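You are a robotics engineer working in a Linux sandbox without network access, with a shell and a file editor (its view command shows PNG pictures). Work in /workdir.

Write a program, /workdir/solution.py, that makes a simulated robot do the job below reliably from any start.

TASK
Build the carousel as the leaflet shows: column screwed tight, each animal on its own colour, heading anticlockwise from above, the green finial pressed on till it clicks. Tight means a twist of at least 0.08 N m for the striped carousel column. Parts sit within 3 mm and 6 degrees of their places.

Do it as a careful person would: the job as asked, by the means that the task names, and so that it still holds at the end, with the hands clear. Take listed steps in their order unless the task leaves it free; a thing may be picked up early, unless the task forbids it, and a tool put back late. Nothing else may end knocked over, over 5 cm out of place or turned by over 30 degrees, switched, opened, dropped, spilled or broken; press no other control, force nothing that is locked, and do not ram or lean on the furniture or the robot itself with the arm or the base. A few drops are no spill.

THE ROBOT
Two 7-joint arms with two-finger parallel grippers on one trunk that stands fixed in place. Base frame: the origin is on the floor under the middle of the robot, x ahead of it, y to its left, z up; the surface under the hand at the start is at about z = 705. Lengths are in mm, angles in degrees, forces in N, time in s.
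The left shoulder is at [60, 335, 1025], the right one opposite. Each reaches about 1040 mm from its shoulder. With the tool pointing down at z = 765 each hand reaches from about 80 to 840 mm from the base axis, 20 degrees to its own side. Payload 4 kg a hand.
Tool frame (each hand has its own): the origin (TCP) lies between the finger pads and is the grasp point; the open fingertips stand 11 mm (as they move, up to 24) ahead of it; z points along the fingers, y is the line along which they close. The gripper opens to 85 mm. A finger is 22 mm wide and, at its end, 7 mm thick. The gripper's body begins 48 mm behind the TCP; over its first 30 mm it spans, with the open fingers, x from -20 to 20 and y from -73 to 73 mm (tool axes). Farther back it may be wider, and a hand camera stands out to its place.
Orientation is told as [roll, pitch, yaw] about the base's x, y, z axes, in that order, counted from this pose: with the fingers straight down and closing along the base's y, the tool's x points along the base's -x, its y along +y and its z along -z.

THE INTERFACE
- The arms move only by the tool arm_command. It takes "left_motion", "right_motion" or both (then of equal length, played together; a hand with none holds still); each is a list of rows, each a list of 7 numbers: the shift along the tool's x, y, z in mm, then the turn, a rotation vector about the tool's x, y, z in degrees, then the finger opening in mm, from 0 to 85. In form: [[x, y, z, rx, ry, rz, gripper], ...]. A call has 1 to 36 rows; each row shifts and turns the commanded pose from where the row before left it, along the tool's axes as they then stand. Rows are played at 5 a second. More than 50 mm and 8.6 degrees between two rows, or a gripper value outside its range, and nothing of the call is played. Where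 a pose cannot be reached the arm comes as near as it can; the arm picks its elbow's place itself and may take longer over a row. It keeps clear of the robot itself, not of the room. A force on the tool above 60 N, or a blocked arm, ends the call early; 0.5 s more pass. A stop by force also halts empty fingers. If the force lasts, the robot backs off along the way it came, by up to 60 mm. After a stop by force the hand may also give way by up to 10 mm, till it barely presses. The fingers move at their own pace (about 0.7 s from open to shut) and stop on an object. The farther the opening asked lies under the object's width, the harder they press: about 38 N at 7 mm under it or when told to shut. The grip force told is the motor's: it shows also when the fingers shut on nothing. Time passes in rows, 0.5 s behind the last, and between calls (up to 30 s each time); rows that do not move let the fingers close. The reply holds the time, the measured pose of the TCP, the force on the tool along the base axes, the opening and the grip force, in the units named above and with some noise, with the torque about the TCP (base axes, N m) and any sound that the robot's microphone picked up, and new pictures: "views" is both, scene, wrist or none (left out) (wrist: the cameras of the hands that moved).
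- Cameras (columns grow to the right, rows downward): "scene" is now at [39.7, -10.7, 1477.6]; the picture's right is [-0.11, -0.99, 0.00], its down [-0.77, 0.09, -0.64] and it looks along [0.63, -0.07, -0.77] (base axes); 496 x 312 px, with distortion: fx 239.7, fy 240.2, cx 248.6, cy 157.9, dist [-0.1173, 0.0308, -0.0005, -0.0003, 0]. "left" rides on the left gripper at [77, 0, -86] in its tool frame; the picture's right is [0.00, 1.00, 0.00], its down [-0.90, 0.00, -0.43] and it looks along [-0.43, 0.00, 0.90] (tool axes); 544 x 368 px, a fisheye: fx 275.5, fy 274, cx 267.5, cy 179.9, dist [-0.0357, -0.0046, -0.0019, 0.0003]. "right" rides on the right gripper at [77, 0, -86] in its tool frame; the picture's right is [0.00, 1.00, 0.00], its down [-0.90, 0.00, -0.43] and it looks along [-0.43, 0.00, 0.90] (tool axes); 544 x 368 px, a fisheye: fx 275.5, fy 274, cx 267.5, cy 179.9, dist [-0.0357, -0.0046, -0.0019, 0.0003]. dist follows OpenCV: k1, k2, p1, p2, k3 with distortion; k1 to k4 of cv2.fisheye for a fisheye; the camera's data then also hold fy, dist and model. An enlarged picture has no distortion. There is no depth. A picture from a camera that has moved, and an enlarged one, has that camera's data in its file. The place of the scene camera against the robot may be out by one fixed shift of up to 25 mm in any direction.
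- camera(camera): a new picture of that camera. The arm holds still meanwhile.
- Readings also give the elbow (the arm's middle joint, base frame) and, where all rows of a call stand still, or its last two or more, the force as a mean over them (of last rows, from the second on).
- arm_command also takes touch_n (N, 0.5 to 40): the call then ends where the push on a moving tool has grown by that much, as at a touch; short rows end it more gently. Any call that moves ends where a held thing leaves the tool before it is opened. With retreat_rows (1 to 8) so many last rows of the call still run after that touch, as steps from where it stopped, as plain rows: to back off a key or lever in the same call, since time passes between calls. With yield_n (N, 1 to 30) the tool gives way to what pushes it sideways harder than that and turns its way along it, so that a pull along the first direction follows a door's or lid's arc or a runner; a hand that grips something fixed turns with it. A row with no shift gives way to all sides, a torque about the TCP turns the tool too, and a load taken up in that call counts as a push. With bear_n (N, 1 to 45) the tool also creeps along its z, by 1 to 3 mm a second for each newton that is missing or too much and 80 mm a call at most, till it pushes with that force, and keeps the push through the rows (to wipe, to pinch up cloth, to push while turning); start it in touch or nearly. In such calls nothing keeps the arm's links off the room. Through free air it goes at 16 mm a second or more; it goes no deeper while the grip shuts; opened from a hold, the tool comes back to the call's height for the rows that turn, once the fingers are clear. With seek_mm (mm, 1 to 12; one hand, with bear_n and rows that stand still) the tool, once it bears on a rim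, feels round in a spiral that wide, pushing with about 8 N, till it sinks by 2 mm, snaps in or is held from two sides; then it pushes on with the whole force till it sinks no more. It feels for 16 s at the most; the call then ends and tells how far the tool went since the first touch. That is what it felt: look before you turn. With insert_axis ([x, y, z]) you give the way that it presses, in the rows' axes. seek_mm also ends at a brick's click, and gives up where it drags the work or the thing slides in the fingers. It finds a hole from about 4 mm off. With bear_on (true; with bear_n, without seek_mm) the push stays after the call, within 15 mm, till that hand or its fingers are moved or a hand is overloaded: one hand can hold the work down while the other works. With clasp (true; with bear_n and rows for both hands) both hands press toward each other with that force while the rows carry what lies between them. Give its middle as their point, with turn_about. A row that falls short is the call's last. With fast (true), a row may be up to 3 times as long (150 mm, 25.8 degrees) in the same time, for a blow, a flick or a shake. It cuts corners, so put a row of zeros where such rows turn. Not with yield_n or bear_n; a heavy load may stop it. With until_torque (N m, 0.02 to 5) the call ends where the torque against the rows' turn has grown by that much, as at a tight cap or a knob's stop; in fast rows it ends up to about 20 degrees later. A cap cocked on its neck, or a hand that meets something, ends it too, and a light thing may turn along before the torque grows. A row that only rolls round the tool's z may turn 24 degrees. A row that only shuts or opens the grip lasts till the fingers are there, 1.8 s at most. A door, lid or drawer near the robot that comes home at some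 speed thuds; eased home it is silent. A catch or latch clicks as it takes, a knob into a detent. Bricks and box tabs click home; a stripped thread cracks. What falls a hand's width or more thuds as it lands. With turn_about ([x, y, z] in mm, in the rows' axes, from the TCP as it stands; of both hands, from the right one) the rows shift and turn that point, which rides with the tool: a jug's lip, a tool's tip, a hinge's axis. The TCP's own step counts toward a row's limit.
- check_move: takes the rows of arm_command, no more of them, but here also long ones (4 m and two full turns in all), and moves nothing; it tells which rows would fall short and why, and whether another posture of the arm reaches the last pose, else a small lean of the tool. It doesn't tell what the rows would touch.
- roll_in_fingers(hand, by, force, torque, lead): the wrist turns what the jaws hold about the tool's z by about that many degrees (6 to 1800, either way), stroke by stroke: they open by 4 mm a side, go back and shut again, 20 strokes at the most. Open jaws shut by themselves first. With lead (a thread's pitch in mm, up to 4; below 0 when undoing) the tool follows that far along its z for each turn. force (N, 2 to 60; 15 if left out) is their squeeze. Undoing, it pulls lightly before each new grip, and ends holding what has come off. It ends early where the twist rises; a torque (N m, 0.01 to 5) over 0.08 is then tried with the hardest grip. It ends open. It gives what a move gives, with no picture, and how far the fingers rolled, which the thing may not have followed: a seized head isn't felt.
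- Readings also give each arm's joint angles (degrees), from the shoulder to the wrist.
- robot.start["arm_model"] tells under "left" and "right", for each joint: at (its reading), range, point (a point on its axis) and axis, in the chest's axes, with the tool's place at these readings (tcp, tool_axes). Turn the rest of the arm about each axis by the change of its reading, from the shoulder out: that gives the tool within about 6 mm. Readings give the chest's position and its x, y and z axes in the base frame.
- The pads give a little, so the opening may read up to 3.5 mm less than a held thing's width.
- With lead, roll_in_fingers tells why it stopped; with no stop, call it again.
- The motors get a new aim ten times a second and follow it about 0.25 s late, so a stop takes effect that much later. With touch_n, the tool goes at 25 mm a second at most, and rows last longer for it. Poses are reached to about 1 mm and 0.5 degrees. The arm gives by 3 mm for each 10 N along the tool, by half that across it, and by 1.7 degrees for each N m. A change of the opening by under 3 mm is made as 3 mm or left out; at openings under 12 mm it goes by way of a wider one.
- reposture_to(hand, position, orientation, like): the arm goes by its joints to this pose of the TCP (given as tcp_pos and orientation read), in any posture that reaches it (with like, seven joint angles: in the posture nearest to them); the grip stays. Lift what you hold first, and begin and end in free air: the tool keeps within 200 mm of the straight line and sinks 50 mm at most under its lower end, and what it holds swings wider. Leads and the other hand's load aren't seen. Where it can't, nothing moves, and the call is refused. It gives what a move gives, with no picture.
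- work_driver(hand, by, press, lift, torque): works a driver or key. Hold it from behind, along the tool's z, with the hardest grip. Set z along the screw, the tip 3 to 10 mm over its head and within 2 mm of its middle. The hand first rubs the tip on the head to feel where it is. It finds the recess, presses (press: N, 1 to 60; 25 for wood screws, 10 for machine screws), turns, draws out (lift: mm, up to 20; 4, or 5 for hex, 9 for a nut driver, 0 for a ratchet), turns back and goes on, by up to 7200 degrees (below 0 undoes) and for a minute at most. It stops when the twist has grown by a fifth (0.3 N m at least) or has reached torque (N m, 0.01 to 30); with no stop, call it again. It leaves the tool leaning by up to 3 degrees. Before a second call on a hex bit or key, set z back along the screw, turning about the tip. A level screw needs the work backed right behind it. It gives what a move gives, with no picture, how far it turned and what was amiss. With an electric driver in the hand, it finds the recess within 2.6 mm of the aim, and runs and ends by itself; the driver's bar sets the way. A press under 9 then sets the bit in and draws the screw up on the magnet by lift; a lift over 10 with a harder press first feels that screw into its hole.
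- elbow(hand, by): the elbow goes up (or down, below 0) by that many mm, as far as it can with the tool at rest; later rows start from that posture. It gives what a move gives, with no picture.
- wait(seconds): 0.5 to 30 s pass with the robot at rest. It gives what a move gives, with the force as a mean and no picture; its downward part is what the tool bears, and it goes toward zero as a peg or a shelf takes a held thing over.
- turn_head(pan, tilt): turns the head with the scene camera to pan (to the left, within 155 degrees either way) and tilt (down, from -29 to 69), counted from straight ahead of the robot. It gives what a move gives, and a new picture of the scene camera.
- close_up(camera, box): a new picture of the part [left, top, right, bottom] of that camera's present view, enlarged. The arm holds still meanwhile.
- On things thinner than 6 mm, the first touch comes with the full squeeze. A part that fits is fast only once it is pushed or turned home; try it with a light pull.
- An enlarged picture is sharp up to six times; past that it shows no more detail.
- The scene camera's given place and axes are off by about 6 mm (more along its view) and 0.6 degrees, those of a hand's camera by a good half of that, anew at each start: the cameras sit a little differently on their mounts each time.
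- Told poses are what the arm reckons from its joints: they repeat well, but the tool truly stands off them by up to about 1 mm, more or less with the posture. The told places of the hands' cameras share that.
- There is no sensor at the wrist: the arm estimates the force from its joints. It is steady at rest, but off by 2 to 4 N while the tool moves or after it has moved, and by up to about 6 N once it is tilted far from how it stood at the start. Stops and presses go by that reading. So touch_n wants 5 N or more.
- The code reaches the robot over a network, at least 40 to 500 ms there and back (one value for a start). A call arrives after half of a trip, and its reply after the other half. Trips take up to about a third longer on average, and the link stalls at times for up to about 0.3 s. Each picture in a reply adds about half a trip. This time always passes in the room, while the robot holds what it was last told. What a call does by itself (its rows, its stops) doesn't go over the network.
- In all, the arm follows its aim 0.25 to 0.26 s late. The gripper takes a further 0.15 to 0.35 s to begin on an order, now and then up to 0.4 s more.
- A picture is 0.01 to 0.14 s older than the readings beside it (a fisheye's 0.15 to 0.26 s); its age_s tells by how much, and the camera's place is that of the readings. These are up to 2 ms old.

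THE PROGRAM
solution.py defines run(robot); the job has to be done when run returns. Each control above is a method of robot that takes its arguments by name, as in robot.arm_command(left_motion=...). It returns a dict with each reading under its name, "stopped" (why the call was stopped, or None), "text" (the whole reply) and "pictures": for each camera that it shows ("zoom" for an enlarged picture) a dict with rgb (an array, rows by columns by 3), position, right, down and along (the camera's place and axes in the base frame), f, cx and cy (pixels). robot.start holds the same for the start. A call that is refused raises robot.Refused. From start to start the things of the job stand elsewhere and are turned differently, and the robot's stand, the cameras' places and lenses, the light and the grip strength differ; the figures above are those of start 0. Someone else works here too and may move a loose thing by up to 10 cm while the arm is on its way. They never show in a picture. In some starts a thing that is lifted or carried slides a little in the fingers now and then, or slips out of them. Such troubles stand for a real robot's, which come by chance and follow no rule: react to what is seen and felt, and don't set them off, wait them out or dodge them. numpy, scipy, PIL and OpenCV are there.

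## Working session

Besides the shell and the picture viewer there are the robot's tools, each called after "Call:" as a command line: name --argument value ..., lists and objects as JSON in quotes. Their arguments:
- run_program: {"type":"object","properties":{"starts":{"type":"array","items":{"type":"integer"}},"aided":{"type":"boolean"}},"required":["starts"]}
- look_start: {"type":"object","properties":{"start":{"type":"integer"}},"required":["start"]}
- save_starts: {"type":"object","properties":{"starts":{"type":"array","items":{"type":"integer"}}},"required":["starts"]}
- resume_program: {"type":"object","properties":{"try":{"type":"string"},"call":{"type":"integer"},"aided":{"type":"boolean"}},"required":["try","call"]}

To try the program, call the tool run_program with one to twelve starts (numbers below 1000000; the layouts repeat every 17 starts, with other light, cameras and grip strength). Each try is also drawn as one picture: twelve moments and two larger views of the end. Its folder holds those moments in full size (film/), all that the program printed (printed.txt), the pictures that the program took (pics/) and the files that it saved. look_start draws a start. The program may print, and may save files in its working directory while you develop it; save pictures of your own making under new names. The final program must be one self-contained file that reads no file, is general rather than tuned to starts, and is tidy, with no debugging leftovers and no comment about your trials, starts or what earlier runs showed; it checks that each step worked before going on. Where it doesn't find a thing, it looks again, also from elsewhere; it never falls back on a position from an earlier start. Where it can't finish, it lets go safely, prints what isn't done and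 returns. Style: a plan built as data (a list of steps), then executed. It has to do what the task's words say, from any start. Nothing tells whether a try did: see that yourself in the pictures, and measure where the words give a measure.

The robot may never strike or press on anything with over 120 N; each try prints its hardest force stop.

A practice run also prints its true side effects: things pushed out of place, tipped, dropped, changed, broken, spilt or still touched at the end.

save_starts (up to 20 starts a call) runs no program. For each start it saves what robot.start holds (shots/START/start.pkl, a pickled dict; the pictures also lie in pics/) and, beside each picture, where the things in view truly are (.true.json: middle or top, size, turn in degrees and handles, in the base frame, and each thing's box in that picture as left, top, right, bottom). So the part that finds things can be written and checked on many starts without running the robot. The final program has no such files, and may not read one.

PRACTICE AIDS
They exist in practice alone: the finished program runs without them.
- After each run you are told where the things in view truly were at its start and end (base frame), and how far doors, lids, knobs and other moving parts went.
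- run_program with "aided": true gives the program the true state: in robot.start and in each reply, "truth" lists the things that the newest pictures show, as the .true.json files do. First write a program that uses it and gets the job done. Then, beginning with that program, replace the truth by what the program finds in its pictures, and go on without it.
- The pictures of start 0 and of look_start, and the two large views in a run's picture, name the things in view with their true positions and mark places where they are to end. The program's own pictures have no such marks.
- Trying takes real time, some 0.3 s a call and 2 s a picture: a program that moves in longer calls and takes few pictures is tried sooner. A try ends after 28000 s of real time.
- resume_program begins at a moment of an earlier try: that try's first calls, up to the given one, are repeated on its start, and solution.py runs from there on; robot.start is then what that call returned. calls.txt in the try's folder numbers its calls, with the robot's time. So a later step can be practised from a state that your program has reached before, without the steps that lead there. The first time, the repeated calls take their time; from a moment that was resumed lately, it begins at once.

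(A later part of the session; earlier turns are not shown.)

```bash
cd /workdir/dev && cat g_job.py
```

```text
# -------------------------------------------------------------------------------------------- looking

def good(found):
    return found.share > 0.55 and found.count >= 35


def best_of(fits):
    return max(fits, key=lambda found: found.share * found.count, default=Fit(None, 0, 0))


def best_way_round(part, refine, poses):
    """The best of the fits from some poses, and from the twin of the best one."""
    found = best_of(map(refine, poses))
    return best_of([found, refine(found.pose @ upright(0 * Z, part.twin))]) if part.twin and found.count else found


def fit_held(shape, shot, pose, tool):
    """Fits a part in the fingers; it counts as slid down, or as swung, only if that suits much better."""
    closing, up, pivot = tool[:3, 1], clear_way(tool), apply(tool, 15 * Z)
    pads = frame(pivot, np.stack([np.cross(closing, up), closing, up], 1))
    found = fit(shape, [shot], pose, [0.3, 0.6, 1, 0.7, 0.2, 1], about=pads)
    for turns, spread, margin in (([0], [0.3, 0.6, 2, 0.7, 0.2, 1], 1), (range(-42, 43, 3), [3, 0.6, 3, 2, 3, 4], 1.3)):
        poses = [turned(pose, by * closing, pivot) for by in turns]
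        guesses = search(shape, shot, poses, np.outer(np.arange(-20, 8, 1.5), up), blur=2)[:3]
        slid = best_of(fit(shape, [shot], guess, spread, about=pads) for _, guess in guesses)
        found = slid if slid.count > 1.12 * found.count and slid.share > margin * found.share else found
    return found


class Surveyor:
    """Moves the hands about, and keeps the world up to date from their cameras."""

    STATIONS = [(580, 290, 180), (620, 420, 150), (620, 150, 210), (680, 290, 240), (560, 290, 110)]  # x, |y|, yaw

    def __init__(self, robot):
        self.arms = [Arm(robot, side) for side in ('left', 'right')]
        self.world = World(self.arms)

    def travel(self, arm, goal):
        for attempt in range(3):
            if max(apart(arm.pose, goal)) < 1.5 and abs(arm.opening - arm.gap) < 3:
                return
            if attempt == 2 or arm.overturned():
                arm.unwind()
            route = self.world.route(arm, goal)
            if not arm.follow(route + route[-1:] * 2):
                raise Trouble(f'the {arm.side} hand was stopped on its way')
            if max(apart(arm.pose, goal)) < 4:
                return
        raise Trouble(f'the {arm.side} hand did not get there')

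    def park(self, arm):
        if apart(arm.pose, arm.rest)[0] > 30:
            self.travel(arm, arm.rest)

    def go(self, arm, goal):
        """Brings a hand to a pose, with the other one out of its way."""
        for other in self.arms:
            if other is not arm:
                self.park(other)
        self.travel(arm, goal)

    def overlook(self, arm, station):
        x, y, yaw = station
        arm.gap = 85
        self.go(arm, arm.drawn_in(arm.aimed([x, arm.sign * y, TABLE_Z], attitude(arm.sign * yaw, 22), 430)))

    def picture(self, arm, name, pose, margin=10):
        """A picture enlarged on a part, which knows what may hide the part."""
        shape = PARTS[name].shape
        shot = arm.shot(apply(pose, shape.centre), shape.radius + margin)
        shot.blockers += self.world.blockers(name)
        if arm.holds not in (None, name):
            shot.blockers.append((PARTS[arm.holds].shape, arm.pose @ arm.held))
        return shot

    def refine(self, name, shots, guess):
        """Fits a loose part; it is taken to rest flat unless a tilt suits the pictures much better."""
        shape = PARTS[name].shape
        flat = fit(shape, shots, self.world.rested(name, guess), [4, 4, 0.4, 0.3, 0.3, 6], 4)
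        free = fit(shape, shots, guess, [4, 4, 4, 8, 8, 8], 4 * PARTS[name].coarse)
        return max(flat, free._replace(count=free.count / 1.3), key=lambda found: found.count)

    def guesses(self, name, shot, point, reach, step):
        """The ways in which a part may rest near a point, with their scores; the best come first."""
        part, base = PARTS[name], [*point[:2], self.world.ground(point, name)]
        return search(part.shape, shot, [shifted(rest, base) for rest in part.rests], grid(reach, step), max(step - 1, 2.5))

    def recognise(self, name, shots, pose, reach):
        """The best fit near a pose, which may have the part the wrong way round."""
        guesses = self.guesses(name, shots[-1], apply(pose, PARTS[name].shape.centre), reach, 2.5)[:3]
        return best_way_round(PARTS[name], lambda guess: self.refine(name, shots, guess), [pose] + [g for _, g in guesses])

    def spot(self, arm, name, shot):
        """Looks for a part in a picture of the table, and makes sure of it in one enlarged on it."""
        world, shape, y = self.world, PARTS[name].shape, shot.camera[1, 3]
        shot.blockers = shot.blockers[:1] + world.blockers(name)
        (front, back), ranked = world.depth(), []
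        for paint, height, size in PARTS[name].blotches:
            points = shot.spots(paint, (front, y - 400, TABLE_Z + 6 + height), (back, y + 400), size, 20)
            for point in [place for point in points for place in world.landing(name, shot, point, height)][:10]:
                for score, pose in self.guesses(name, shot, point, 0.4 * shape.radius + 6, 3 * PARTS[name].coarse)[:1]:
                    ranked.append((score * (0.6 if point[2] > TABLE_Z + 12 else 1), pose))  # seldom on another part
        DEBUG.spots(name, shot, ranked)
        ranked = [guess for guess in ranked if guess[0] > 0.07 and not world.taken(name, guess[1])]
        for _, pose in sorted(ranked, key=lambda guess: -guess[0])[:2]:
            found = self.recognise(name, [self.picture(arm, name, pose, 15)], pose, 8)
            DEBUG.fit(name, [DEBUG.last], found, 'spotted')
            if good(found) and found.count > 70 and found.pose[0, 3] < back + 10 and not world.taken(name, found.pose):
                world.loose[name] = found.pose
                return True
        return False

    def scan(self, arm, names, near=None, thorough=False):
        """Looks for parts from where the hand is: near a point or in its tray, then all over; returns those not found."""
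        areas = [(self.world.trays[arm.side][:3, 3] if near is None else near, 160), (None, None)]
        if thorough:
            xs = np.array(self.world.depth()) + [100, -120]
            areas = [(np.array([x, arm.pose[1, 3] + y, TABLE_Z]), 150) for y in (0, -250, 250) for x in xs]
        for area in areas:
            if names:
                shot = arm.shot(*area)
                names = [name for name in names if not self.spot(arm, name, shot)]
        return names

    def find(self, names, arms):
        """Looks over the table, from one station after another, till all the parts are found."""
        for station, arm in product(self.STATIONS, arms):
            self.overlook(arm, station)
            names = self.scan(arm, names, thorough=station not in self.STATIONS[:2])
            if not names:
                return
        raise Trouble('not found: ' + ', '.join(names))

    def find_again(self):
        """Looks for what has gone astray: first under the hand that was last at work."""
        arms = sorted(self.arms, key=lambda arm: -apart(arm.pose, arm.rest)[0])
        near = arms[0].pose[:3, 3] * [1, 1, 0] + TABLE_Z * Z
        self.overlook(arms[0], (near[0], arms[0].sign * near[1], 180))
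        if self.scan(arms[0], self.world.missing(), near):
            self.find(self.world.missing(), arms)

    def find_tray(self, arm):
        poses = [upright([640, arm.sign * 290, TABLE_Z], yaw) for yaw in range(-24, 25, 4)]
        for station in self.STATIONS:
            self.overlook(arm, station)
            shot = arm.shot()
            guesses = search(RIM, shot, poses, grid(170, 5), blur=5)[:3]
            found = best_of(fit(RIM, [shot], pose, [9, 9, 0.3, 0.1, 0.1, 4], 9) for _, pose in guesses)
            DEBUG.fit('tray', [shot], found)
            if found.share > 0.38:
                self.world.trays[arm.side] = upright([*found.pose[:2, 3], TABLE_Z], heading(found.pose))
                return
        raise Trouble(f'the {arm.side} tray is not found')

    def calibrate(self, arm, name):
        """Finds how the camera sits on the hand, from views of one part from all round."""
        shape, pose = PARTS[name].shape, self.world.rested(name, self.world.loose[name])
        centre, shots = apply(pose, shape.centre), []
        for yaw, *view in ((250, 280), (180, 300, 10, 28), (180, 300, 10, -28), (100, 280), (25, 280), (25, 420)):
            tools = [arm.aimed(centre, attitude(arm.sign * yaw, pitch), *view) for pitch in (10, 0, 25, -10, -25, 35)]
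            tools = [tool for tool in tools if arm.strain(tool) < np.inf and self.world.gaps(tool, 85, []).min() > 10]
            if tools:
                self.go(arm, tools[0])
                shots.append(self.picture(arm, name, pose, 22))
        correction = arm.correction.copy()
        for _ in range(2):
            pose = fit(shape, shots, pose, [10, 10, 0.3, 0.2, 0.2, 5], 10, mount=correction).pose
        fits = [fit(shape, [shot], pose, [0.1] * 6, 1) for shot in shots]
        DEBUG.calibrated(arm, name, shots, pose, correction, fits)
        if len(fits) < 4 or not all(map(good, fits)):
            raise Trouble(f'the views of the {name} do not agree')
        arm.correction, self.world.loose[name] = correction, pose

    def measure(self, arm, name, near):
        """Takes a close look at a loose part, and a second one from elsewhere if it does not rest flat."""
        world, shots = self.world, []
        for _ in range(2):
            pose = world.loose[name]
            self.go(arm, world.viewpoint(arm, name, pose, near, shots))
            shots.append(self.picture(arm, name, pose, 25))
            found = self.recognise(name, shots, pose, 20)
            DEBUG.fit(name, shots, found, 'measured')
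            if not good(found) or world.taken(name, found.pose):
                del world.loose[name]
                raise Trouble(f'the {name} is not where it was')
            world.loose[name] = found.pose
            if max(apart(found.pose, world.rested(name, found.pose))) < 1.5:
                return

    def seated(self, arm, name, reach=3, rise=0.2):
        """Fits a part near its seat on the carousel; a pole may lean in its hole."""
        part, seat = PARTS[name], self.world.seat(name)
        shot = self.picture(arm, name, seat, reach + 8)
        if name in POLES:
            turns, shifts, spread = [0 * Z, *3 * radial(np.arange(0, 360, 45))], grid(0, 1), [0.5, 0.5, 0.3, 2, 2, 1]
        else:
            turns, shifts, spread = np.outer(part.yaws, Z), grid(reach, 3), [3, 3, rise, rise / 3, rise / 3, 6]
        guesses = search(part.shape, shot, [seat @ frame(axes=rot(turn)) for turn in turns], shifts, blur=2)[:2]
        found = best_way_round(part, lambda pose: fit(part.shape, [shot], pose, spread, about=pose), [g for _, g in guesses])
        DEBUG.fit(name, [shot], found, 'seated')
        return found

    def sight(self, arm, near=None, name=None, spoilt=()):
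        """Measures where the carousel stands and how it is turned: from here, or with a good view of a part."""
        world = self.world
        mark = next(mark for mark in ('canopy', 'platform', 'foot') if mark in world.built)
        for _ in range(4):
            if near is not None:
                self.go(arm, world.viewpoint(arm, name or mark, world.seat(name or mark), near, spoilt))
            found = self.seated(arm, mark, 9)
            if good(found):
                return world.set_hub(mark, found.pose)
            found, near = self.seated(arm, mark, 120), arm.pose
            if found.share > 0.4:
                world.set_hub(mark, found.pose)
            spoilt = [arm.view()]
        raise Trouble(f'the {mark} is not where it was')

    def lean(self, arm, name, near):
        """How far the top of a pole stands off its place."""
        self.sight(arm, near, name)
        for _ in range(3):
            found = self.seated(arm, name)
            if good(found):
                return (apply(found.pose, 100 * Z) - apply(self.world.seat(name), 100 * Z)) * [1, 1, 0]
            self.go(arm, self.world.viewpoint(arm, name, self.world.seat(name), arm.pose, [arm.view()]))
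        raise Trouble(f'the {name} does not show')

    def gauge(self, arm):
        """Measures how the held part sits in the fingers."""
        name, pose = arm.holds, arm.pose @ arm.taken
        shot = self.picture(arm, name, arm.pose @ arm.held, 20)
        if name in POLES:  # too dark between the pads to be trusted
            shot.blockers.append((Hand(0), arm.pose))
        found = fit_held(PARTS[name].shape, shot, pose, arm.pose)
        DEBUG.held(arm, shot, found)
        if good(found):
            arm.held = inv(arm.pose) @ found.pose


# -------------------------------------------------------------------------------------------- building

DITHERS = [0 * Z, *1.2 * radial(np.array([0, 180, 90, 270])), 0 * Z, *2.3 * radial(np.arange(30, 360, 60))]


class Builder(Surveyor):
    """The steps of the job."""

    def set_up(self, side):
        """Finds the tray on one side, and calibrates that hand's camera on the big part in it."""
        world, arm = self.world, self.arms[side == 'right']
        name = {'left': 'platform', 'right': 'canopy'}[side]
        world.loose.pop(name, None)
        self.find_tray(arm)
        self.find([name], [arm])
        self.calibrate(arm, name)
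        self.find_tray(arm)
        if side == 'right':
            world.loose.update(zip(POLES, world.holes()))
        self.scan(arm, [name for name in world.missing() if name not in POLES])

    def begin(self, name):
        """Finds what is still missing; the part named is the carousel's first."""
        world = self.world
        if world.missing():
            self.find(world.missing(), self.arms[::-1])
        world.set_hub(name, world.loose.pop(name))
        world.built.append(name)

    def take(self, name, move):
        """Lifts a part that has just been measured."""
        world, arm, shape = self.world, move.arm, PARTS[name].shape
        pose = world.loose[name]
        tool = pose @ move.grasp
        rise = world.headroom(tool, move.gap, apply(pose, shape.skin)) * clear_way(tool)
        arm.gap = move.gap
        self.go(arm, shifted(tool, rise))
        shot = self.picture(arm, name, pose)
        found = fit(shape, [shot], pose, [1, 1, 0.2, 0.05, 0.05, 2])
        DEBUG.fit(name, [shot], found, 'hover')
        if not good(found):
            raise Trouble(f'the {name} is not as it was')
        world.loose[name], tool = found.pose, found.pose @ move.grasp
        world.failed.append((name, pose @ move.grasp))
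        if not arm.follow(arm.path(shifted(tool, rise)) + arm.path(tool, shifted(tool, rise), 10) + [tool], touch_n=9):
            raise Trouble(f'the fingers met something beside the {name}')
        arm.grip(0)
        if not -5 < arm.opening - move.width < 3:
            arm.grip(move.gap)
            raise Trouble(f'the fingers did not shut on the {name} as they should')
        world.failed.pop()
        for each in self.arms:
            each.heard = ''
        arm.source = world.loose.pop(name)
        arm.holds, arm.held, arm.width = name, inv(arm.pose) @ arm.source, move.width
        arm.held[1, 3] = inv(move.grasp)[1, 3]  # the pads centre what they shut on
        arm.taken = arm.held
        arm.shift(35 * Z, step=12)

    def lower(self, arm, place, way, force=7):
        """Takes the held part through offsets from a place till it touches; how high it then is."""
        poses = [arm.pose]
        for offset in way:
            poses += arm.path(shifted(place @ inv(arm.held), offset), poses[-1], 10)
        arm.follow(poses[1:], touch_n=force)
        return (arm.pose @ arm.held - place)[2, 3]

    def release(self, arm):
        name, shape = arm.holds, PARTS[arm.holds].shape
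        if arm.force[2] > 3:
            arm.shift(0.3 * (arm.force[2] - 2) * Z)
        pose, arm.holds = arm.pose @ arm.held, None
        arm.grip(arm.width + 10)
        arm.shift(self.world.headroom(arm.pose, arm.gap, apply(pose, shape.skin)) * clear_way(arm.pose))
        return name, pose

    def set_down(self, arm, place):
        """Puts the held part down at a place off the carousel."""
        self.go(arm, shifted(place, 30 * Z) @ inv(arm.held))
        self.gauge(arm)
        for dither in DITHERS[:5]:
            if self.lower(arm, place, [dither + 25 * Z, dither - 8 * Z]) < 8:
                break
        name, pose = self.release(arm)
        self.world.loose[name] = pose

    def insert(self, arm):
        """Puts the held part on its seat and lets go of it."""
        world, name, part = self.world, arm.holds, PARTS[arm.holds]

        def delivery():
            target = world.delivery(arm, world.seats(name), 0.85 * part.home)
            if target is None:
                raise Trouble(f'the {name} can not be brought to its place in this grip')
            return shifted(target.pose, part.proud * Z)
        free = part.entry - part.proud
        for dither in DITHERS:
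            near, lean = shifted(delivery() @ inv(arm.held), (free + HOVER) * Z), 0 * Z
            if name in ANIMALS:
                lean = self.lean(arm, POLES[list(ANIMALS).index(name)], near)
            else:
                self.sight(arm, near)
            for _ in range(3):
                self.gauge(arm)
                place = shifted(delivery(), dither)
                hover = shifted(place @ inv(arm.held), lean + (free + HOVER) * Z)
                if max(apart(arm.pose, hover)) < 5:
                    break
                self.go(arm, hover)
            way = [lean + (free + 4) * Z, lean + (free - 6) * Z, np.clip(free - 14, 0.5, 40) * Z, -part.overrun * Z]
            try:
                height = self.lower(arm, place, way)
                if 2.5 < height < max(free - 8, min(free, 6.2)):  # it has begun to go on, and is wriggled down
                    DEBUG.lowered(arm, place, height)
                    way = 1.3 * radial(np.arange(0, 450, 60)) + np.outer(np.linspace(height, max(height - 3, 1), 8), Z)
                    height = self.lower(arm, place, [*way, -part.overrun / 2 * Z], 14)
                DEBUG.lowered(arm, place, height)
                if -6 < height < part.home:
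                    return self.release(arm)
            finally:
                if not arm.holds:  # even one that slipped may have landed in its place
                    world.built.append(name)
                    if name == 'platform':
                        world.set_hub(name, place)
            arm.shift((free + HOVER - height) * Z)
        raise Trouble(f'the {name} does not go on')

    def check(self, arm, name):
        """Makes sure by a picture that a part sits in its place; if it does not, it counts as loose again."""
        world, part, spoilt = self.world, PARTS[name], []
        for attempt in range(4):
            self.sight(arm, arm.pose if attempt else None, name, spoilt[1:])
            found = self.seated(arm, name, rise=3)
            spoilt.append(arm.view())
            if good(found):
                miss = inv(world.seat(name)) @ found.pose
                turn = abs(wrap(heading(miss), part.period)) if part.period else 0
                if norm(miss[:2, 3]) < 2.5 and -2.5 < miss[2, 3] < part.proud + 3 and max(turn, tilt(miss)) < 4.5:
                    return
        world.built.remove(name)
        if good(found):
            world.loose[name] = found.pose
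        raise Trouble(f'the {name} does not sit right')

    def choose(self, name):
        """The move that takes a part to its seat, or else to a place from which the way on is easier."""
        world, now = self.world, self.world.loose[name]

        def onward(pose):
            return world.transfer(name, pose, world.seats(name, turning=name in ANIMALS))

        def righted(pose, then=None):
            return world.transfer(name, pose, world.clearings(name), then)
        move = onward(now) or righted(now, onward) or world.transfer(name, now, world.clearings(name, now), righted)
        if move is None:
            del world.loose[name]
            raise Trouble(f'no grasp takes the {name} to its place')
        DEBUG.chose(name, move)
        return move

    def put(self, name):
        world, measured_by = self.world, None
        for _ in range(12):
            arm = min(self.arms, key=lambda arm: (arm.holds != name, arm.pose[2, 3]))
            if arm.holds == name:
                self.insert(arm)
            if name in world.built:
                return self.check(arm, name)
            if world.missing():
                self.find_again()
            move = self.choose(name)
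            turn = 0 if move.target.hub is None else wrap(heading(move.target.hub) - heading(world.hub))
            if turn:
                self.steer(POLES, turn)
            elif move.arm is not measured_by:
                self.measure(move.arm, name, world.loose[name] @ move.grasp)
                measured_by = move.arm
            else:
                self.take(name, move)
                if move.target.hub is None:
                    self.set_down(move.arm, move.target.pose)
                    measured_by = None
        raise Trouble(f'no way is found to fetch the {name}')

    def steer(self, poles, turn):
        """Pinches the top of one of the poles, sets it upright and leads it round, which turns the platform."""
        world = self.world

        def plan(name, closing=None):
            hubs = [world.hub @ upright(0 * Z, by) for by in np.linspace(0, turn, 1 + int(np.ceil(abs(turn) / 6)))]
            return world.touch_plan([apply(world.seat(name, hub), 90 * Z) for hub in hubs], hubs, 8, name, closing)
        name = min(poles, key=lambda pole: plan(pole).cost + 30 * (list(ANIMALS)[POLES.index(pole)] in world.built))
        touch = plan(name)
        if touch.arm is None:
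            raise Trouble('no hand can lead a pole')
        lean = self.lean(touch.arm, name, shifted(touch.tools[0], 30 * Z))
        _, arm, tools = plan(name, unit(lean) if norm(lean) > 2 else None)
        arm.gap = 20
        self.go(arm, shifted(tools[0], lean + 25 * Z))
        if not arm.move(shifted(tools[0], lean), 10, touch_n=7):
            raise Trouble(f'the fingers met the top of the {name}')
        arm.grip(0)
        hub = world.hub
        for first in range(0, len(tools), 3):
            piece = tools[first:first + 3]
            arm.follow(piece + piece[-1:])
            world.hub = hub @ upright(0 * Z, turn * (first + len(piece) - 1) / max(len(tools) - 1, 1))
            found = self.seated(arm, 'platform', 12)
            if good(found) and max(apart(found.pose, world.seat('platform'))) > 5:  # the foot is being dragged
                world.set_hub('platform', found.pose)
                break
        arm.grip(20)
        arm.shift(30 * Z)
        self.sight(arm, arm.pose)

    def straighten(self, name):
        """Sets a pole upright, so that it meets its hole in the canopy."""
        for _ in range(3):
            arm = min(self.arms, key=lambda arm: norm(self.world.hub[:3, 3] - arm.shoulder))
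            if norm(self.lean(arm, name, arm.pose)) < 1.8:
                return
            self.steer([name], 0)

    def screw(self, name):
        """Turns the column down till the twist rises, bearing on it so that the foot stays."""
        world, twists = self.world, []

        def tool(arm, height):
            point = apply(world.seat(name), height * Z)
            return frame(point, attitude(bearing(point - arm.shoulder) + 330))

        def stroke():
            self.sight(arm)
            twists.append(arm.torque[2])
            arm.move(tool(arm, 70), 10, touch_n=9)
            twists.append(arm.torque[2])
            arm.grip(0)
            arm.play(np.zeros((4, 6)), bear_n=18)
            twists.append(arm.torque[2])
            for step in range(1, 22):
                ease = 0.07 * arm.force[:2] @ arm.pose[:2, :2]  # a sideways push would shove the foot along
                arm.play([[*ease, 0, 0, 0, 7], [0, 0, 0, 0, 0, 7]], bear_n=18)
                twists.append(arm.torque[2])
                rise = np.array(twists[-2:]) - np.median(twists[:-2])
                if rise.min() > 0.25 or rise[-1] > 0.45:
                    return True
            return False
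        arm = min(self.arms, key=lambda arm: arm.strain(turned(tool(arm, 77), -150 * Z, world.hub[:3, 3])))
        self.sight(arm, tool(arm, 140))
        arm.gap = 40
        self.go(arm, tool(arm, 79))
        for _ in range(7):
            tight = stroke()
            DEBUG.say(' twists', *np.round(twists[-24:], 2))
            arm.shift(0.25 * max(arm.force[2], 0) * Z)
            arm.grip(40)
            arm.shift((tool(arm, 79) - arm.pose)[2, 3] * Z)
            if tight:
                break
            arm.play([[0, 0, 0, 0, 0, -21]] * 14)
        else:
            raise Trouble('the column does not get tight')
        self.sight(arm, arm.pose, name)
        found = self.seated(arm, name, rise=3)
        if good(found) and (found.pose - world.seat(name))[2, 3] > 2.5:
            raise Trouble('the column is not down yet')

    def press(self, name):
        """Pushes the finial down with the shut fingertips till it clicks."""
        world = self.world

        def plan():
            touch = world.touch_plan([apply(world.seat(name), PARTS[name].shape.section[:, 1].max() * Z)], [world.hub], 0, name)
            if touch.arm is None:
                raise Trouble(f'no hand can press the {name}')
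            return touch.arm, touch.tools[0]
        arm, tool = plan()
        self.sight(arm, shifted(tool, 30 * Z))
        arm, tool = plan()
        arm.gap = 0
        self.go(arm, shifted(tool, 25 * Z))
        for force in (24, 36, 48):
            arm.move(shifted(tool, -3 * Z), 5, touch_n=6)
            while not self.clicked() and arm.force[2] < force and arm.pose[2, 3] > tool[2, 3] - 4:
                arm.shift(-2 * Z)
            arm.shift((10 + max(arm.force[2], 0)) * Z)
            self.travel(arm, shifted(tool, 25 * Z))
            if self.clicked():
                return self.check(arm, name)
        raise Trouble(f'the {name} did not click')

    def clicked(self):
        return any('snap' in arm.heard for arm in self.arms)

    def clear(self, _=None):
        for arm in sorted(self.arms, key=lambda arm: arm.pose[2, 3]):
            self.park(arm)

    def recover(self):
        """Frees the hands: a held part goes to a clear place in a tray, or back to where it came from."""
        world = self.world
        for arm in self.arms:
            if arm.holds:
                back = Target(arm.source, 0, None)
                places = world.clearings(arm.holds) + ([back] if arm.source[2, 3] < TABLE_Z + 20 else [])
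                self.set_down(arm, (world.delivery(arm, places or [back], 20) or back).pose)


# ----------------------------------------------------------------------------------------------- plan

PLAN = [
    (Builder.set_up, 'left', 'the left tray surveyed'),
    (Builder.set_up, 'right', 'the right tray surveyed'),
    (Builder.begin, 'foot', 'all parts found'),
    (Builder.put, 'ring', 'the ring on the axle'),
    (Builder.put, 'platform', 'the platform on the ring'),
    (Builder.put, 'column', 'the column on the stud'),
    (Builder.screw, 'column', 'the column screwed tight'),
    *[(Builder.put, pole, f'the {pole} in its hole') for pole in POLES],
    *[(Builder.put, name, f'the {name} on its colour') for name in ANIMALS],
    *[(Builder.put, name, f'the {name} still heading right') for name in ANIMALS],
    *[(Builder.straighten, pole, f'the {pole} set upright') for pole in POLES],
    (Builder.put, 'canopy', 'the canopy on the poles'),
    (Builder.put, 'finial', 'the finial on the spindle'),
    (Builder.press, 'finial', 'the finial pressed home'),
    (Builder.clear, None, 'the hands clear'),
]
ATTEMPTS = 8


def attempt(builder, skill, subject, title):
    """Carries out one step, starting over after trouble; false if it can not be done."""
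    for count in range(ATTEMPTS):
        try:
            if count % 2 == 0:
                builder.recover()
            skill(builder, subject)
            return True
        except Exception as trouble:  # Trouble, or a call that the robot refused
            DEBUG.trace(trouble)
            print(f'Trouble with {title}: {trouble}')
    return False


def run(robot):
    builder = Builder(robot)
    DEBUG.begin(builder, robot)
    for index, step in enumerate(PLAN):
        if DEBUG.step(index, step[2]): return
        if not attempt(builder, *step):
            print('Not done: ' + '; '.join(title for _, _, title in PLAN[index:-1]))
            attempt(builder, *PLAN[-1])
            return
    print('The carousel is built.')
```

```bash
cd /workdir/dev && cat e_arm.py f_world.py
```

```text
# ----------------------------------------------------------------------------------------------- arm

class Trouble(Exception):
    """A step did not go as it should."""


def camera_pose(picture):
    axes = np.array([picture['right'], picture['down'], picture['along']], float).T
    return frame(picture['position'], Rotation.from_matrix(axes).as_matrix())


def tool_yaw(poses):
    """The tool's turn about the vertical that is left once its lean is taken out."""
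    x, z = poses[..., :3, 0], poses[..., :3, 2]
    return bearing(-x - x[..., 2:] / (1.0001 - z[..., 2:]) * z)


def clear_way(tool):
    """The steepest way up that keeps the pads in their planes."""
    return unit(Z - tool[2, 1] * tool[:3, 1])


class Arm:
    UPPER, FORE, WRIST = 421, 314, 309.5  # shoulder to elbow, elbow to wrist, wrist to TCP
    LONGEST, SHORTEST = 728, 290  # from the shoulder to the wrist

    def __init__(self, robot, side):
        self.robot, self.side, self.sign = robot, side, 1 if side == 'left' else -1
        self.shoulder = np.array([60, 335 * self.sign, 1025])
        self.rest = frame([370, 520 * self.sign, 980], attitude(200 * self.sign))
        self.heard = ''
        self.read(robot.start)
        self.gap, self.posture = min(self.opening, 85), [*map(float, self.joints[:6]), 0]
        self.lens = robot.start['pictures'][side]
        self.told_mount, self.correction = inv(self.pose) @ camera_pose(self.lens), np.eye(4)
        self.holds = None  # the part in the fingers
        self.held, self.taken = None, None  # its pose there: as last measured, and as it was taken
        self.width, self.source = None, None  # its width, and where it came from

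    @property
    def mount(self):
        return self.told_mount @ self.correction

    def read(self, reply):
        def reading(name):
            return np.array(reply[f'{self.side}_{name}'], float)
        turn = Rotation.from_euler('xyz', reading('orientation'), degrees=True).as_matrix()
        self.pose, self.opening = frame(reading('tcp_pos'), turn @ DOWN), float(reading('opening'))
        self.force, self.torque, self.joints = reading('contact_force'), reading('ft_torque'), reading('joint angles')
        self.heard += ''.join(line for line in reply['text'].splitlines() if line.startswith('heard'))
        return reply

    def wrist(self, poses):
        return poses[..., :3, 3] - self.WRIST * poses[..., :3, 2] - self.shoulder

    def roll(self, poses):
        """About what the last joint reads."""
        return wrap(160 - self.sign * (tool_yaw(poses) - bearing(self.wrist(poses)))) + 20

    def strain(self, poses):
        """A cost for how awkward poses are to the arm; infinite out of its reach."""
        wrist = self.wrist(poses)
        span = norm(wrist, axis=-1)
        slope = np.arcsin(wrist[..., 2] / span) - np.arccos(
            np.clip((span ** 2 + self.FORE ** 2 - self.UPPER ** 2) / (2 * span * self.FORE), -1, 1))
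        forearm = np.cos(slope)[..., None] * radial(bearing(wrist)) + np.sin(slope)[..., None] * Z
        bend, roll = angle_between(forearm, poses[..., :3, 2]), abs(self.roll(poses))
        across = -self.sign * poses[..., 1, 3]
        cost = (angle_between(poses[..., :3, 2], -Z) + 0.05 * roll + 0.5 * np.maximum(roll - 140, 0)
                + 0.4 * np.maximum(span - 695, 0) + np.maximum(30 - bend, 0) + 0.5 * np.maximum(across - 150, 0))
        reached = (span < self.LONGEST) & (span > self.SHORTEST) & (bend > 12) & (bend < 112) & (across < 300)
        return np.where(reached, cost, np.inf)

    def aimed(self, point, axes, distance, above=0, aside=0):
        """The pose with these axes that has a point at a distance from the camera, at angles off its middle."""
        return frame(point - axes @ apply(self.mount, distance * rot([above, aside, 0]) @ Z), axes)

    def drawn_in(self, pose):
        """The pose, moved level toward the shoulder if it is out of reach."""
        wrist = self.wrist(pose)
        excess = norm(wrist[:2]) - np.sqrt((self.LONGEST - 3) ** 2 - wrist[2] ** 2)
        return shifted(pose, -max(excess, 0) * radial(bearing(wrist)))

    def path(self, end, start=None, step=45.0):
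        """Poses along the straight line, with the turn taken the way that the last joint allows."""
        start = self.pose if start is None else start
        yaw, lean, end_lean = tool_yaw(start), swing(-Z, start[:3, 2]), swing(-Z, end[:3, 2])
        turn, shift = wrap(tool_yaw(end) - yaw), end[:3, 3] - start[:3, 3]
        if abs(turn) > 25:
            roll = self.joints[6] + wrap(self.roll(start) - self.joints[6])
            roll -= self.sign * (turn - wrap(bearing(self.wrist(end)) - bearing(self.wrist(start))))
            turn -= self.sign * 360 * round((self.roll(end) - roll) / 360)
        count = int(np.ceil(max(norm(shift) / step, np.hypot(turn, norm(end_lean - lean)) / 8.1, 1)))
        return [frame(start[:3, 3] + t * shift, rot(lean + t * (end_lean - lean)) @ attitude(yaw + t * turn))
                for t in np.arange(1, count + 1) / count]

    def play(self, rows, **options):
        """Plays rows of a shift and a turn; false if the call was stopped."""
        rows = [[*map(float, row), float(self.gap)] for row in rows]
        for first in range(0, len(rows), 36):
            reply = self.read(self.robot.arm_command(**{f'{self.side}_motion': rows[first:first + 36]}, **options))
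            DEBUG.call(self, reply, len(rows), options)
            if self.holds and self.opening < max(self.width - 9, 2):
                self.holds = None
                raise Trouble('it slipped out of the fingers')
            if reply['stopped']:
                return False
        return True

    def follow(self, poses, **options):
        steps = [inv(a) @ b for a, b in zip([self.pose] + poses, poses)]
        return self.play([[*step[:3, 3], *rotvec(step[:3, :3])] for step in steps], **options)

    def move(self, pose, step=45.0, **options):
        return self.follow(self.path(pose, step=step), **options)

    def shift(self, shift, step=25.0, **options):
        return self.move(shifted(self.pose, shift), step, **options)

    def overturned(self):
        """Whether the wrist has gone over to its other side, where its joints soon come to their ends."""
        return self.joints[5] < -20 and angle_between(self.pose[:3, 2], -Z) < 25

    def unwind(self):
        """Rises, and goes by the joints to the rest pose in the posture of the start."""
        self.move(self.drawn_in(shifted(self.pose, max(1020 - self.pose[2, 3], 0) * Z)))
        angles = Rotation.from_matrix(self.rest[:3, :3] @ DOWN.T).as_euler('xyz', degrees=True)
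        self.read(self.robot.reposture_to(hand=self.side, position=(self.rest[:3, 3] + 40 * Z).tolist(),
                                          orientation=angles.tolist(), like=self.posture))
        DEBUG.say(' UNWOUND', self.joints)

    def grip(self, gap):
        self.gap = float(np.clip(gap, 0, 85))
        self.play(np.zeros((1, 6)))

    def view(self):
        return View(self.lens, self.pose @ self.mount)

    def shot(self, centre=None, radius=None):
        """A picture from the hand's camera: the whole view, or enlarged on a ball."""
        if centre is None:
            picture = self.robot.camera(camera=self.side)['pictures'][self.side]
        else:
            view = self.view()
            half = np.clip(radius * view.scale(centre) * 1.05, 45, 180)
            middle = np.clip(view.project(centre), half, view.size - half)
            box = [*map(float, middle - half), *map(float, middle + half)]
            picture = self.robot.close_up(camera=self.side, box=box)['pictures']['zoom']
        told = camera_pose(picture)
        aim = (self.pose @ self.told_mount)[:3, :3].T @ told[:3, :3]
        shot = Shot(picture, told @ frame(axes=aim.T) @ self.correction, aim)
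        shot.blockers = [(Hand(round(self.opening)), self.pose)]
        DEBUG.shot(self, shot)
        return shot


# --------------------------------------------------------------------------------- world and planning

HOVER = 22  # how far above the way into its seat a part is held to be measured

Target = namedtuple('Target', 'pose cost hub')  # where a part may go, and how the carousel has to stand for it
Move = namedtuple('Move', 'cost arm grasp width gap target')  # gap: the opening with which the hand comes down
Touch = namedtuple('Touch', 'cost arm tools')


class World:
    """What is known of the things on the table, and the choice of moves among them."""

    def __init__(self, arms):
        self.arms = arms
        self.loose, self.built, self.hub = {}, [], np.eye(4)  # poses of loose parts; the carousel's parts and frame
        self.trays = {}
        self.failed = []  # (part, tool pose) of grasps that did not work

    def missing(self):
        return [name for name in PARTS if name not in [*self.loose, *self.built, *(arm.holds for arm in self.arms)]]

    def set_hub(self, name, pose):
        """Takes the carousel's frame from the pose of one of its parts."""
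        turn = wrap(heading(pose) - heading(self.hub), PARTS[name].period) if PARTS[name].period else 0
        self.hub = upright([*pose[:2, 3], TABLE_Z], heading(self.hub) + turn)

    def pose(self, name, hub=None):
        return self.seat(name, hub) if name in self.built else self.loose[name]

    def seat(self, name, hub=None):
        return (self.hub if hub is None else hub) @ PARTS[name].seat

    def depth(self):
        """From where to where ahead the parts lie; farther back stand the leaflet and the other toys."""
        middles = [pose[0, 3] for pose in self.trays.values()]
        return min(middles, default=0) - 190, max(middles, default=1000) + 170

    def rack(self):
        return self.trays['right'] @ upright([0, 105, 6])

    def bodies(self, skip=None, hub=None):
        """Shapes and poses of all that stands on the table."""
        names = [name for name in [*self.loose, *self.built] if name != skip]
        trays = [(shape, pose) for pose in self.trays.values() for shape in (RIM, TRAY_FLOOR)]
        return ([(PARTS[name].shape, self.pose(name, hub)) for name in names] + trays
                + ([(RACK, self.rack())] if 'right' in self.trays else []))

    def holes(self):
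        return [self.rack() @ upright(x * X) for x in (-75, -25, 25, 75)]

    def ground(self, point, name):
        """The height of what a part would rest on there; the poles reach through the rack."""
        line = point * [1, 1, 0] + np.outer(np.arange(TABLE_Z, TABLE_Z + 140, 0.5), Z)
        return max([TABLE_Z] + [line[shape.distance(apply(inv(pose), line)) < 0.2, 2].max(initial=0)
                                for shape, pose in self.bodies(name)
                                if shape in SUPPORTS and not (shape is RACK and name in POLES)])

    def landing(self, name, shot, point, height):
        """Where on the ground a thing stands that shows at a point, if that place is in view."""
        sight = point - shot.camera[:3, 3]
        for level in range(TABLE_Z + 48, TABLE_Z - 1, -3):
            place = point + sight * (level + height - point[2]) / sight[2] - height * Z
            if self.ground(place, name) > level - 3:
                return [place] * int(shot.sees(place[None] + 8 * Z)[0])

    def rested(self, name, pose):
        """The pose laid flat on the ground, in the nearest way that the part can rest."""
        part, up = PARTS[name], pose[2, :3]
        ups = [rest[2, :3] for rest in part.rests]
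        if not part.period:
            ups = [norm(other[:2]) * radial(bearing(up)) + other[2] * Z for other in ups]
        centre = apply(pose, part.shape.centre)
        pose = turned(pose, swing(pose[:3, :3] @ max(ups, key=up.dot), Z), centre)
        return shifted(pose, (self.ground(centre, name) - apply(pose, part.shape.skin)[:, 2].min()) * Z)

    def taken(self, name, pose):
        """Whether a part at this pose would lie deep in another one."""
        skin = apply(pose, PARTS[name].shape.skin)
        depths = [(shape, shape.distance(apply(inv(other), skin))) for shape, other in self.blockers(name)]
        return any((depth < -4).mean() > 0.03 or shape not in SUPPORTS and (depth < 3).mean() > 0.4
                   for shape, depth in depths if shape is not RACK)

    @staticmethod
    def headroom(tool, opening, points):
        """How far a hand has to rise for its fingertips to be clear above some points."""
        return max(points[:, 2].max() + 8 - apply(tool, Hand(round(opening)).corners)[:, 2].min(), 25)

    def gaps(self, tool, opening, bodies, load=np.zeros((0, 3))):
        """The room between a hand (with the points of its load) and the table, the back and each body near it."""
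        hand = Hand(round(opening))
        points = apply(tool, np.vstack([hand.corners, load]))
        low, high = points.min(0), points.max(0)
        floor = TABLE_Z + 120 * bool(self.missing())  # a part that is not found yet may stand anywhere
        gaps = [low[2] - floor, self.depth()[1] - (points[:, 0] - 0.45 * (points[:, 2] - TABLE_Z)).max()]
        for shape, pose in bodies:
            centre = apply(pose, shape.centre)
            if norm(centre - np.clip(centre, low, high)) < shape.radius + 30:
                skin = apply(pose, shape.skin)
                skin = skin[((skin > low - 30) & (skin < high + 30)).all(1)]
                gaps.append(min(shape.distance(apply(inv(pose), points)).min(),
                                hand.distance(apply(inv(tool), skin)).min(initial=30)))
        return np.array(gaps)

    def crowding(self, tool, width, gap, name, pose, hub=None):
        """A cost for how little room the hand has at a part, open and shut; infinite if too little."""
        shut = tool @ frame((fingertip(width) - fingertip(width + 6)) * Z)
        cost = 0
        for hand in ((shut, width + 6), (tool, gap)):
            gaps = self.gaps(*hand, self.bodies(name, hub))
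            if gaps.min() < 2.2 or self.gaps(*hand, [(PARTS[name].shape, pose)]).min() < 1.8:
                return np.inf
            cost += np.maximum(10 - gaps, 0).sum()
        return cost

    def deepest(self, name, pose, grasp):
        """A grasp with the widest opening and the deepest bite that there is room for: its cost, pose and opening."""
        def crowding(bite, gap):
            return self.crowding(pose @ grasp.pose @ frame(bite * Z), grasp.width, gap, name, pose)
        failures = sum(part == name and apart(tool, pose @ grasp.pose)[1] < 25 for part, tool in self.failed)
        for gap, cramped in ((grasp.width + 13, 0), (grasp.width + 7, 25)):
            if grasp.bites and crowding(grasp.bites[-1][0], gap) < np.inf:
                for bite, length in grasp.bites:
                    cost = crowding(bite, gap) + 2 * max(12 - length, 0) + 40 * failures + cramped
                    if cost < np.inf:
                        return cost, grasp.pose @ frame(bite * Z), gap
        return np.inf, None, None

    @staticmethod
    def strain(arm, tools, rise):
        """The strain of reaching tools from above."""
        return np.maximum(arm.strain(tools), arm.strain(shifted(tools, rise * Z)))

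    def transfer(self, name, pose, targets, accept=None):
        """The cheapest move that takes a part from a pose to one of the targets in one grasp, or None."""
        part = PARTS[name]
        grasps = np.array([grasp.pose for grasp in part.grasps])
        goals = np.array([target.pose for target in targets])[None] @ grasps[:, None]
        costs = np.array([self.strain(arm, pose @ grasps, 35)[:, None] + self.strain(arm, goals, part.entry + HOVER)
                          for arm in self.arms]) + [target.cost for target in targets]
        costs += 40 * np.array([grasp.width == 20 for grasp in part.grasps])[:, None]  # by the cheeks only if need be
        deepest = lru_cache(None)(lambda g: self.deepest(name, pose, part.grasps[g]))
        accepted = lru_cache(None)(lambda t: accept is None or accept(targets[t].pose))
        best, checks = Move(np.inf, *[None] * 5), 0
        for a, g, t in zip(*np.unravel_index(np.argsort(costs, axis=None), costs.shape)):
            if costs[a, g, t] >= best.cost or checks > (60 if best.arm else 1500):
                break
            cost, grasp, gap = deepest(g)
            if cost + costs[a, g, t] < best.cost:
                target, width, checks = targets[t], part.grasps[g].width, checks + 1
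                cost += costs[a, g, t]
                cost += self.crowding(target.pose @ grasp, width, width + 10, name, target.pose, target.hub)
                if cost < best.cost and accepted(t):
                    best = Move(cost, self.arms[a], grasp, width, gap, target)
        return best if best.arm else None

    def delivery(self, arm, targets, drop):
        """The cheapest target for the part that an arm holds, or None; if need be it is let go by drop too high."""
        tools = np.array([target.pose for target in targets]) @ inv(arm.held)
        costs = self.strain(arm, tools, PARTS[arm.holds].entry + HOVER) + [target.cost for target in targets]
        costs += [0.03 * abs(arm.roll(tool) - arm.roll(arm.pose)) for tool in tools]
        for t in np.argsort(costs)[:40]:
            if costs[t] < np.inf:
                gaps, above = (self.gaps(shifted(tools[t], z * Z), arm.width + 10, self.bodies()) for z in (0, drop))
                costs[t] += 2 * np.maximum(10 - gaps, 0).sum() if above.min() > 1 else np.inf
        t = min(np.argsort(costs)[:40], key=lambda t: costs[t])
        return targets[t] if costs[t] < np.inf else None

    def seats(self, name, turning=False):
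        """The part's places on the carousel; with turning, also those that a turn of the platform gives."""
        hubs = [(self.hub @ upright(0 * Z, by), 30 + abs(by) / 10) for by in range(-150, 181, 30) if by and turning]
        return [Target(self.seat(name, hub) @ upright(0 * Z, turn), cost, hub)
                for hub, cost in [(self.hub, 0)] + hubs for turn in PARTS[name].turns]

    def clearings(self, name, like=np.eye(4)):
        """Places for a part on free, flat ground in the trays: upright, or resting as it does in the pose like."""
        if name in POLES and tilt(like) < 45:
            return [Target(hole @ upright(0 * Z, yaw), 0, None) for hole in self.holes() for yaw in range(0, 360, 30)
                    if all(apart(hole, pose)[0] > 10 for pose in self.loose.values())]
        rest = PARTS[name].rest(0 * Z, rotvec(self.rested(name, like)[:3, :3]))
        reach = norm(apply(rest, PARTS[name].shape.skin)[:, :2], axis=1).max()
        others = np.vstack([apply(pose, body.skin) for body, pose in self.bodies(name) if body is not TRAY_FLOOR])
        spots = np.vstack([apply(pose, grid(90, 30) + 6 * Z) for pose in self.trays.values()])
        room = np.array([norm(others[:, :2] - spot[:2], axis=1).min() for spot in spots]) - reach
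        costs = np.maximum(45 - room, 0) + norm(spots - self.hub[:3, 3], axis=1) / 15 + np.where(room > 8, 0, np.inf)
        chosen = []
        for k in np.argsort(costs):
            if costs[k] < np.inf and all(norm(spots[k] - spots[j]) > 80 for j in chosen):
                chosen.append(k)
        return [Target(upright(spots[k], yaw) @ rest, costs[k], None) for k in chosen[:6] for yaw in range(0, 360, 30)]

    def load(self, arm):
        return apply(arm.held, PARTS[arm.holds].shape.skin[::3]) if arm.holds else np.zeros((0, 3))

    def route(self, arm, goal):
        """Poses that lead to a goal: straight if there is room, else up, across and down."""
        bodies, load, opening = self.bodies(), self.load(arm), max(arm.opening, arm.gap)

        def room(pose):
            return self.gaps(pose, opening, bodies, load).min()
        for rise in range(-30, 300, 30):
            level = max(arm.pose[2, 3], goal[2, 3]) + rise
            start, end = (pose if rise < 0 else arm.drawn_in(shifted(pose, (level - pose[2, 3]) * Z))
                          for pose in (arm.pose, goal))
            if all(room(pose) > 18 for pose in [start] + arm.path(end, start, step=20)):
                break
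        legs = [arm.path(start), arm.path(end, start), arm.path(goal, end)]
        return [arm.drawn_in(pose) for leg in legs[:2] for pose in leg + leg[-1:]] + legs[2]

    def viewpoint(self, arm, name, pose, near, unlike=()):
        """A pose of the tool, close to the pose near, from which a part shows well, and not as in the views unlike."""
        part, mount = PARTS[name], arm.mount
        centre, distance = apply(pose, part.shape.centre), 175 + 1.2 * part.shape.radius
        attitudes = [near[:3, :3]] + [attitude(*angles) for angles in product(range(0, 360, 30), (-15, 0, 15, 30, 45))]
        aims = product(attitudes, (1, 1.2, 1.5), (0, 12, 24), (0, 25, -25) if arm.holds else [0])
        options = []
        for tool in [near] + [arm.aimed(centre, axes, far * distance, *gaze) for axes, far, *gaze in aims]:
            sight = centre - apply(tool, mount[:3, 3])
            slant, (shift, turn) = angle_between(sight, -Z), apart(tool, near)
            edgewise = part.shape.width and abs(unit(sight) @ pose[:3, 1]) < 0.28  # head and tail then look alike
            fresh = all(angle_between(sight, centre - view.camera[:3, 3]) > 28 for view in unlike)
            if part.aslant <= slant < 50 and fresh and not edgewise:
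                cost = shift / 45 + turn / 8 + 8 * max(norm(sight) / distance - 1, 0) + max(slant - 32, 0) / 4
                if arm.holds:  # what it holds is to stay well over the table
                    cost += max(self.depth()[0] + 110 - (tool @ arm.held)[0, 3], 0) / 6
                options.append((cost + arm.strain(tool) / 15, tool))
        bodies, load, best = self.bodies(), self.load(arm), (np.inf, None)
        for cost, tool in sorted(options, key=lambda option: option[0]):
            if cost >= best[0]:
                break
            if self.gaps(tool, max(arm.opening, arm.gap), bodies, load).min() > 22:
                view = View(arm.lens, tool @ mount)
                view.blockers = [(Hand(round(max(arm.gap, arm.opening * bool(arm.holds)))), tool)] + self.blockers(name)
                view.blockers += [(PARTS[arm.holds].shape, tool @ arm.held)] if arm.holds else []
                seen = view.sees(apply(pose, part.shape.edges[view.facing(part.shape, pose, 70), 0]))
                best = min(best, (cost + 80 * (1 - seen.mean()) ** 2 / part.coarse, tool), key=lambda option: option[0])
        if best[1] is None:
            raise Trouble(f'the {arm.side} hand finds no view of the {name}')
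        return best[1]

    def blockers(self, name):
        return [(shape, pose) for shape, pose in self.bodies(name) if shape not in (RIM, TRAY_FLOOR)]

    def touch_plan(self, tips, hubs, width, skip, closing=None):
        """The arm and its poses, all turned alike, that bring the fingertips to each of tips in turn."""
        options = []
        for arm, yaw, pitch in product(self.arms, range(0, 360, 15), (0, 6, -6, 12, -12, 18, -18, 25, -25)):
            axes = attitude(yaw, pitch)
            tools = np.array([frame(tip - fingertip(width) * axes[:, 2], axes) for tip in tips])
            across = 0 if closing is None else 8 * abs(closing @ np.cross(axes[:, 1], Z))
            options.append((self.strain(arm, tools, 20).max() + across, arm, tools))
        for cost, arm, tools in sorted(options, key=lambda option: option[0]):
            if cost < np.inf and all(self.gaps(tool, width + 12, self.bodies(skip, hub)).min() > 5
                                     for tool, hub in list(zip(tools, hubs))[::2]):
                return Touch(cost, arm, list(tools))
        return Touch(np.inf, None, None)
```

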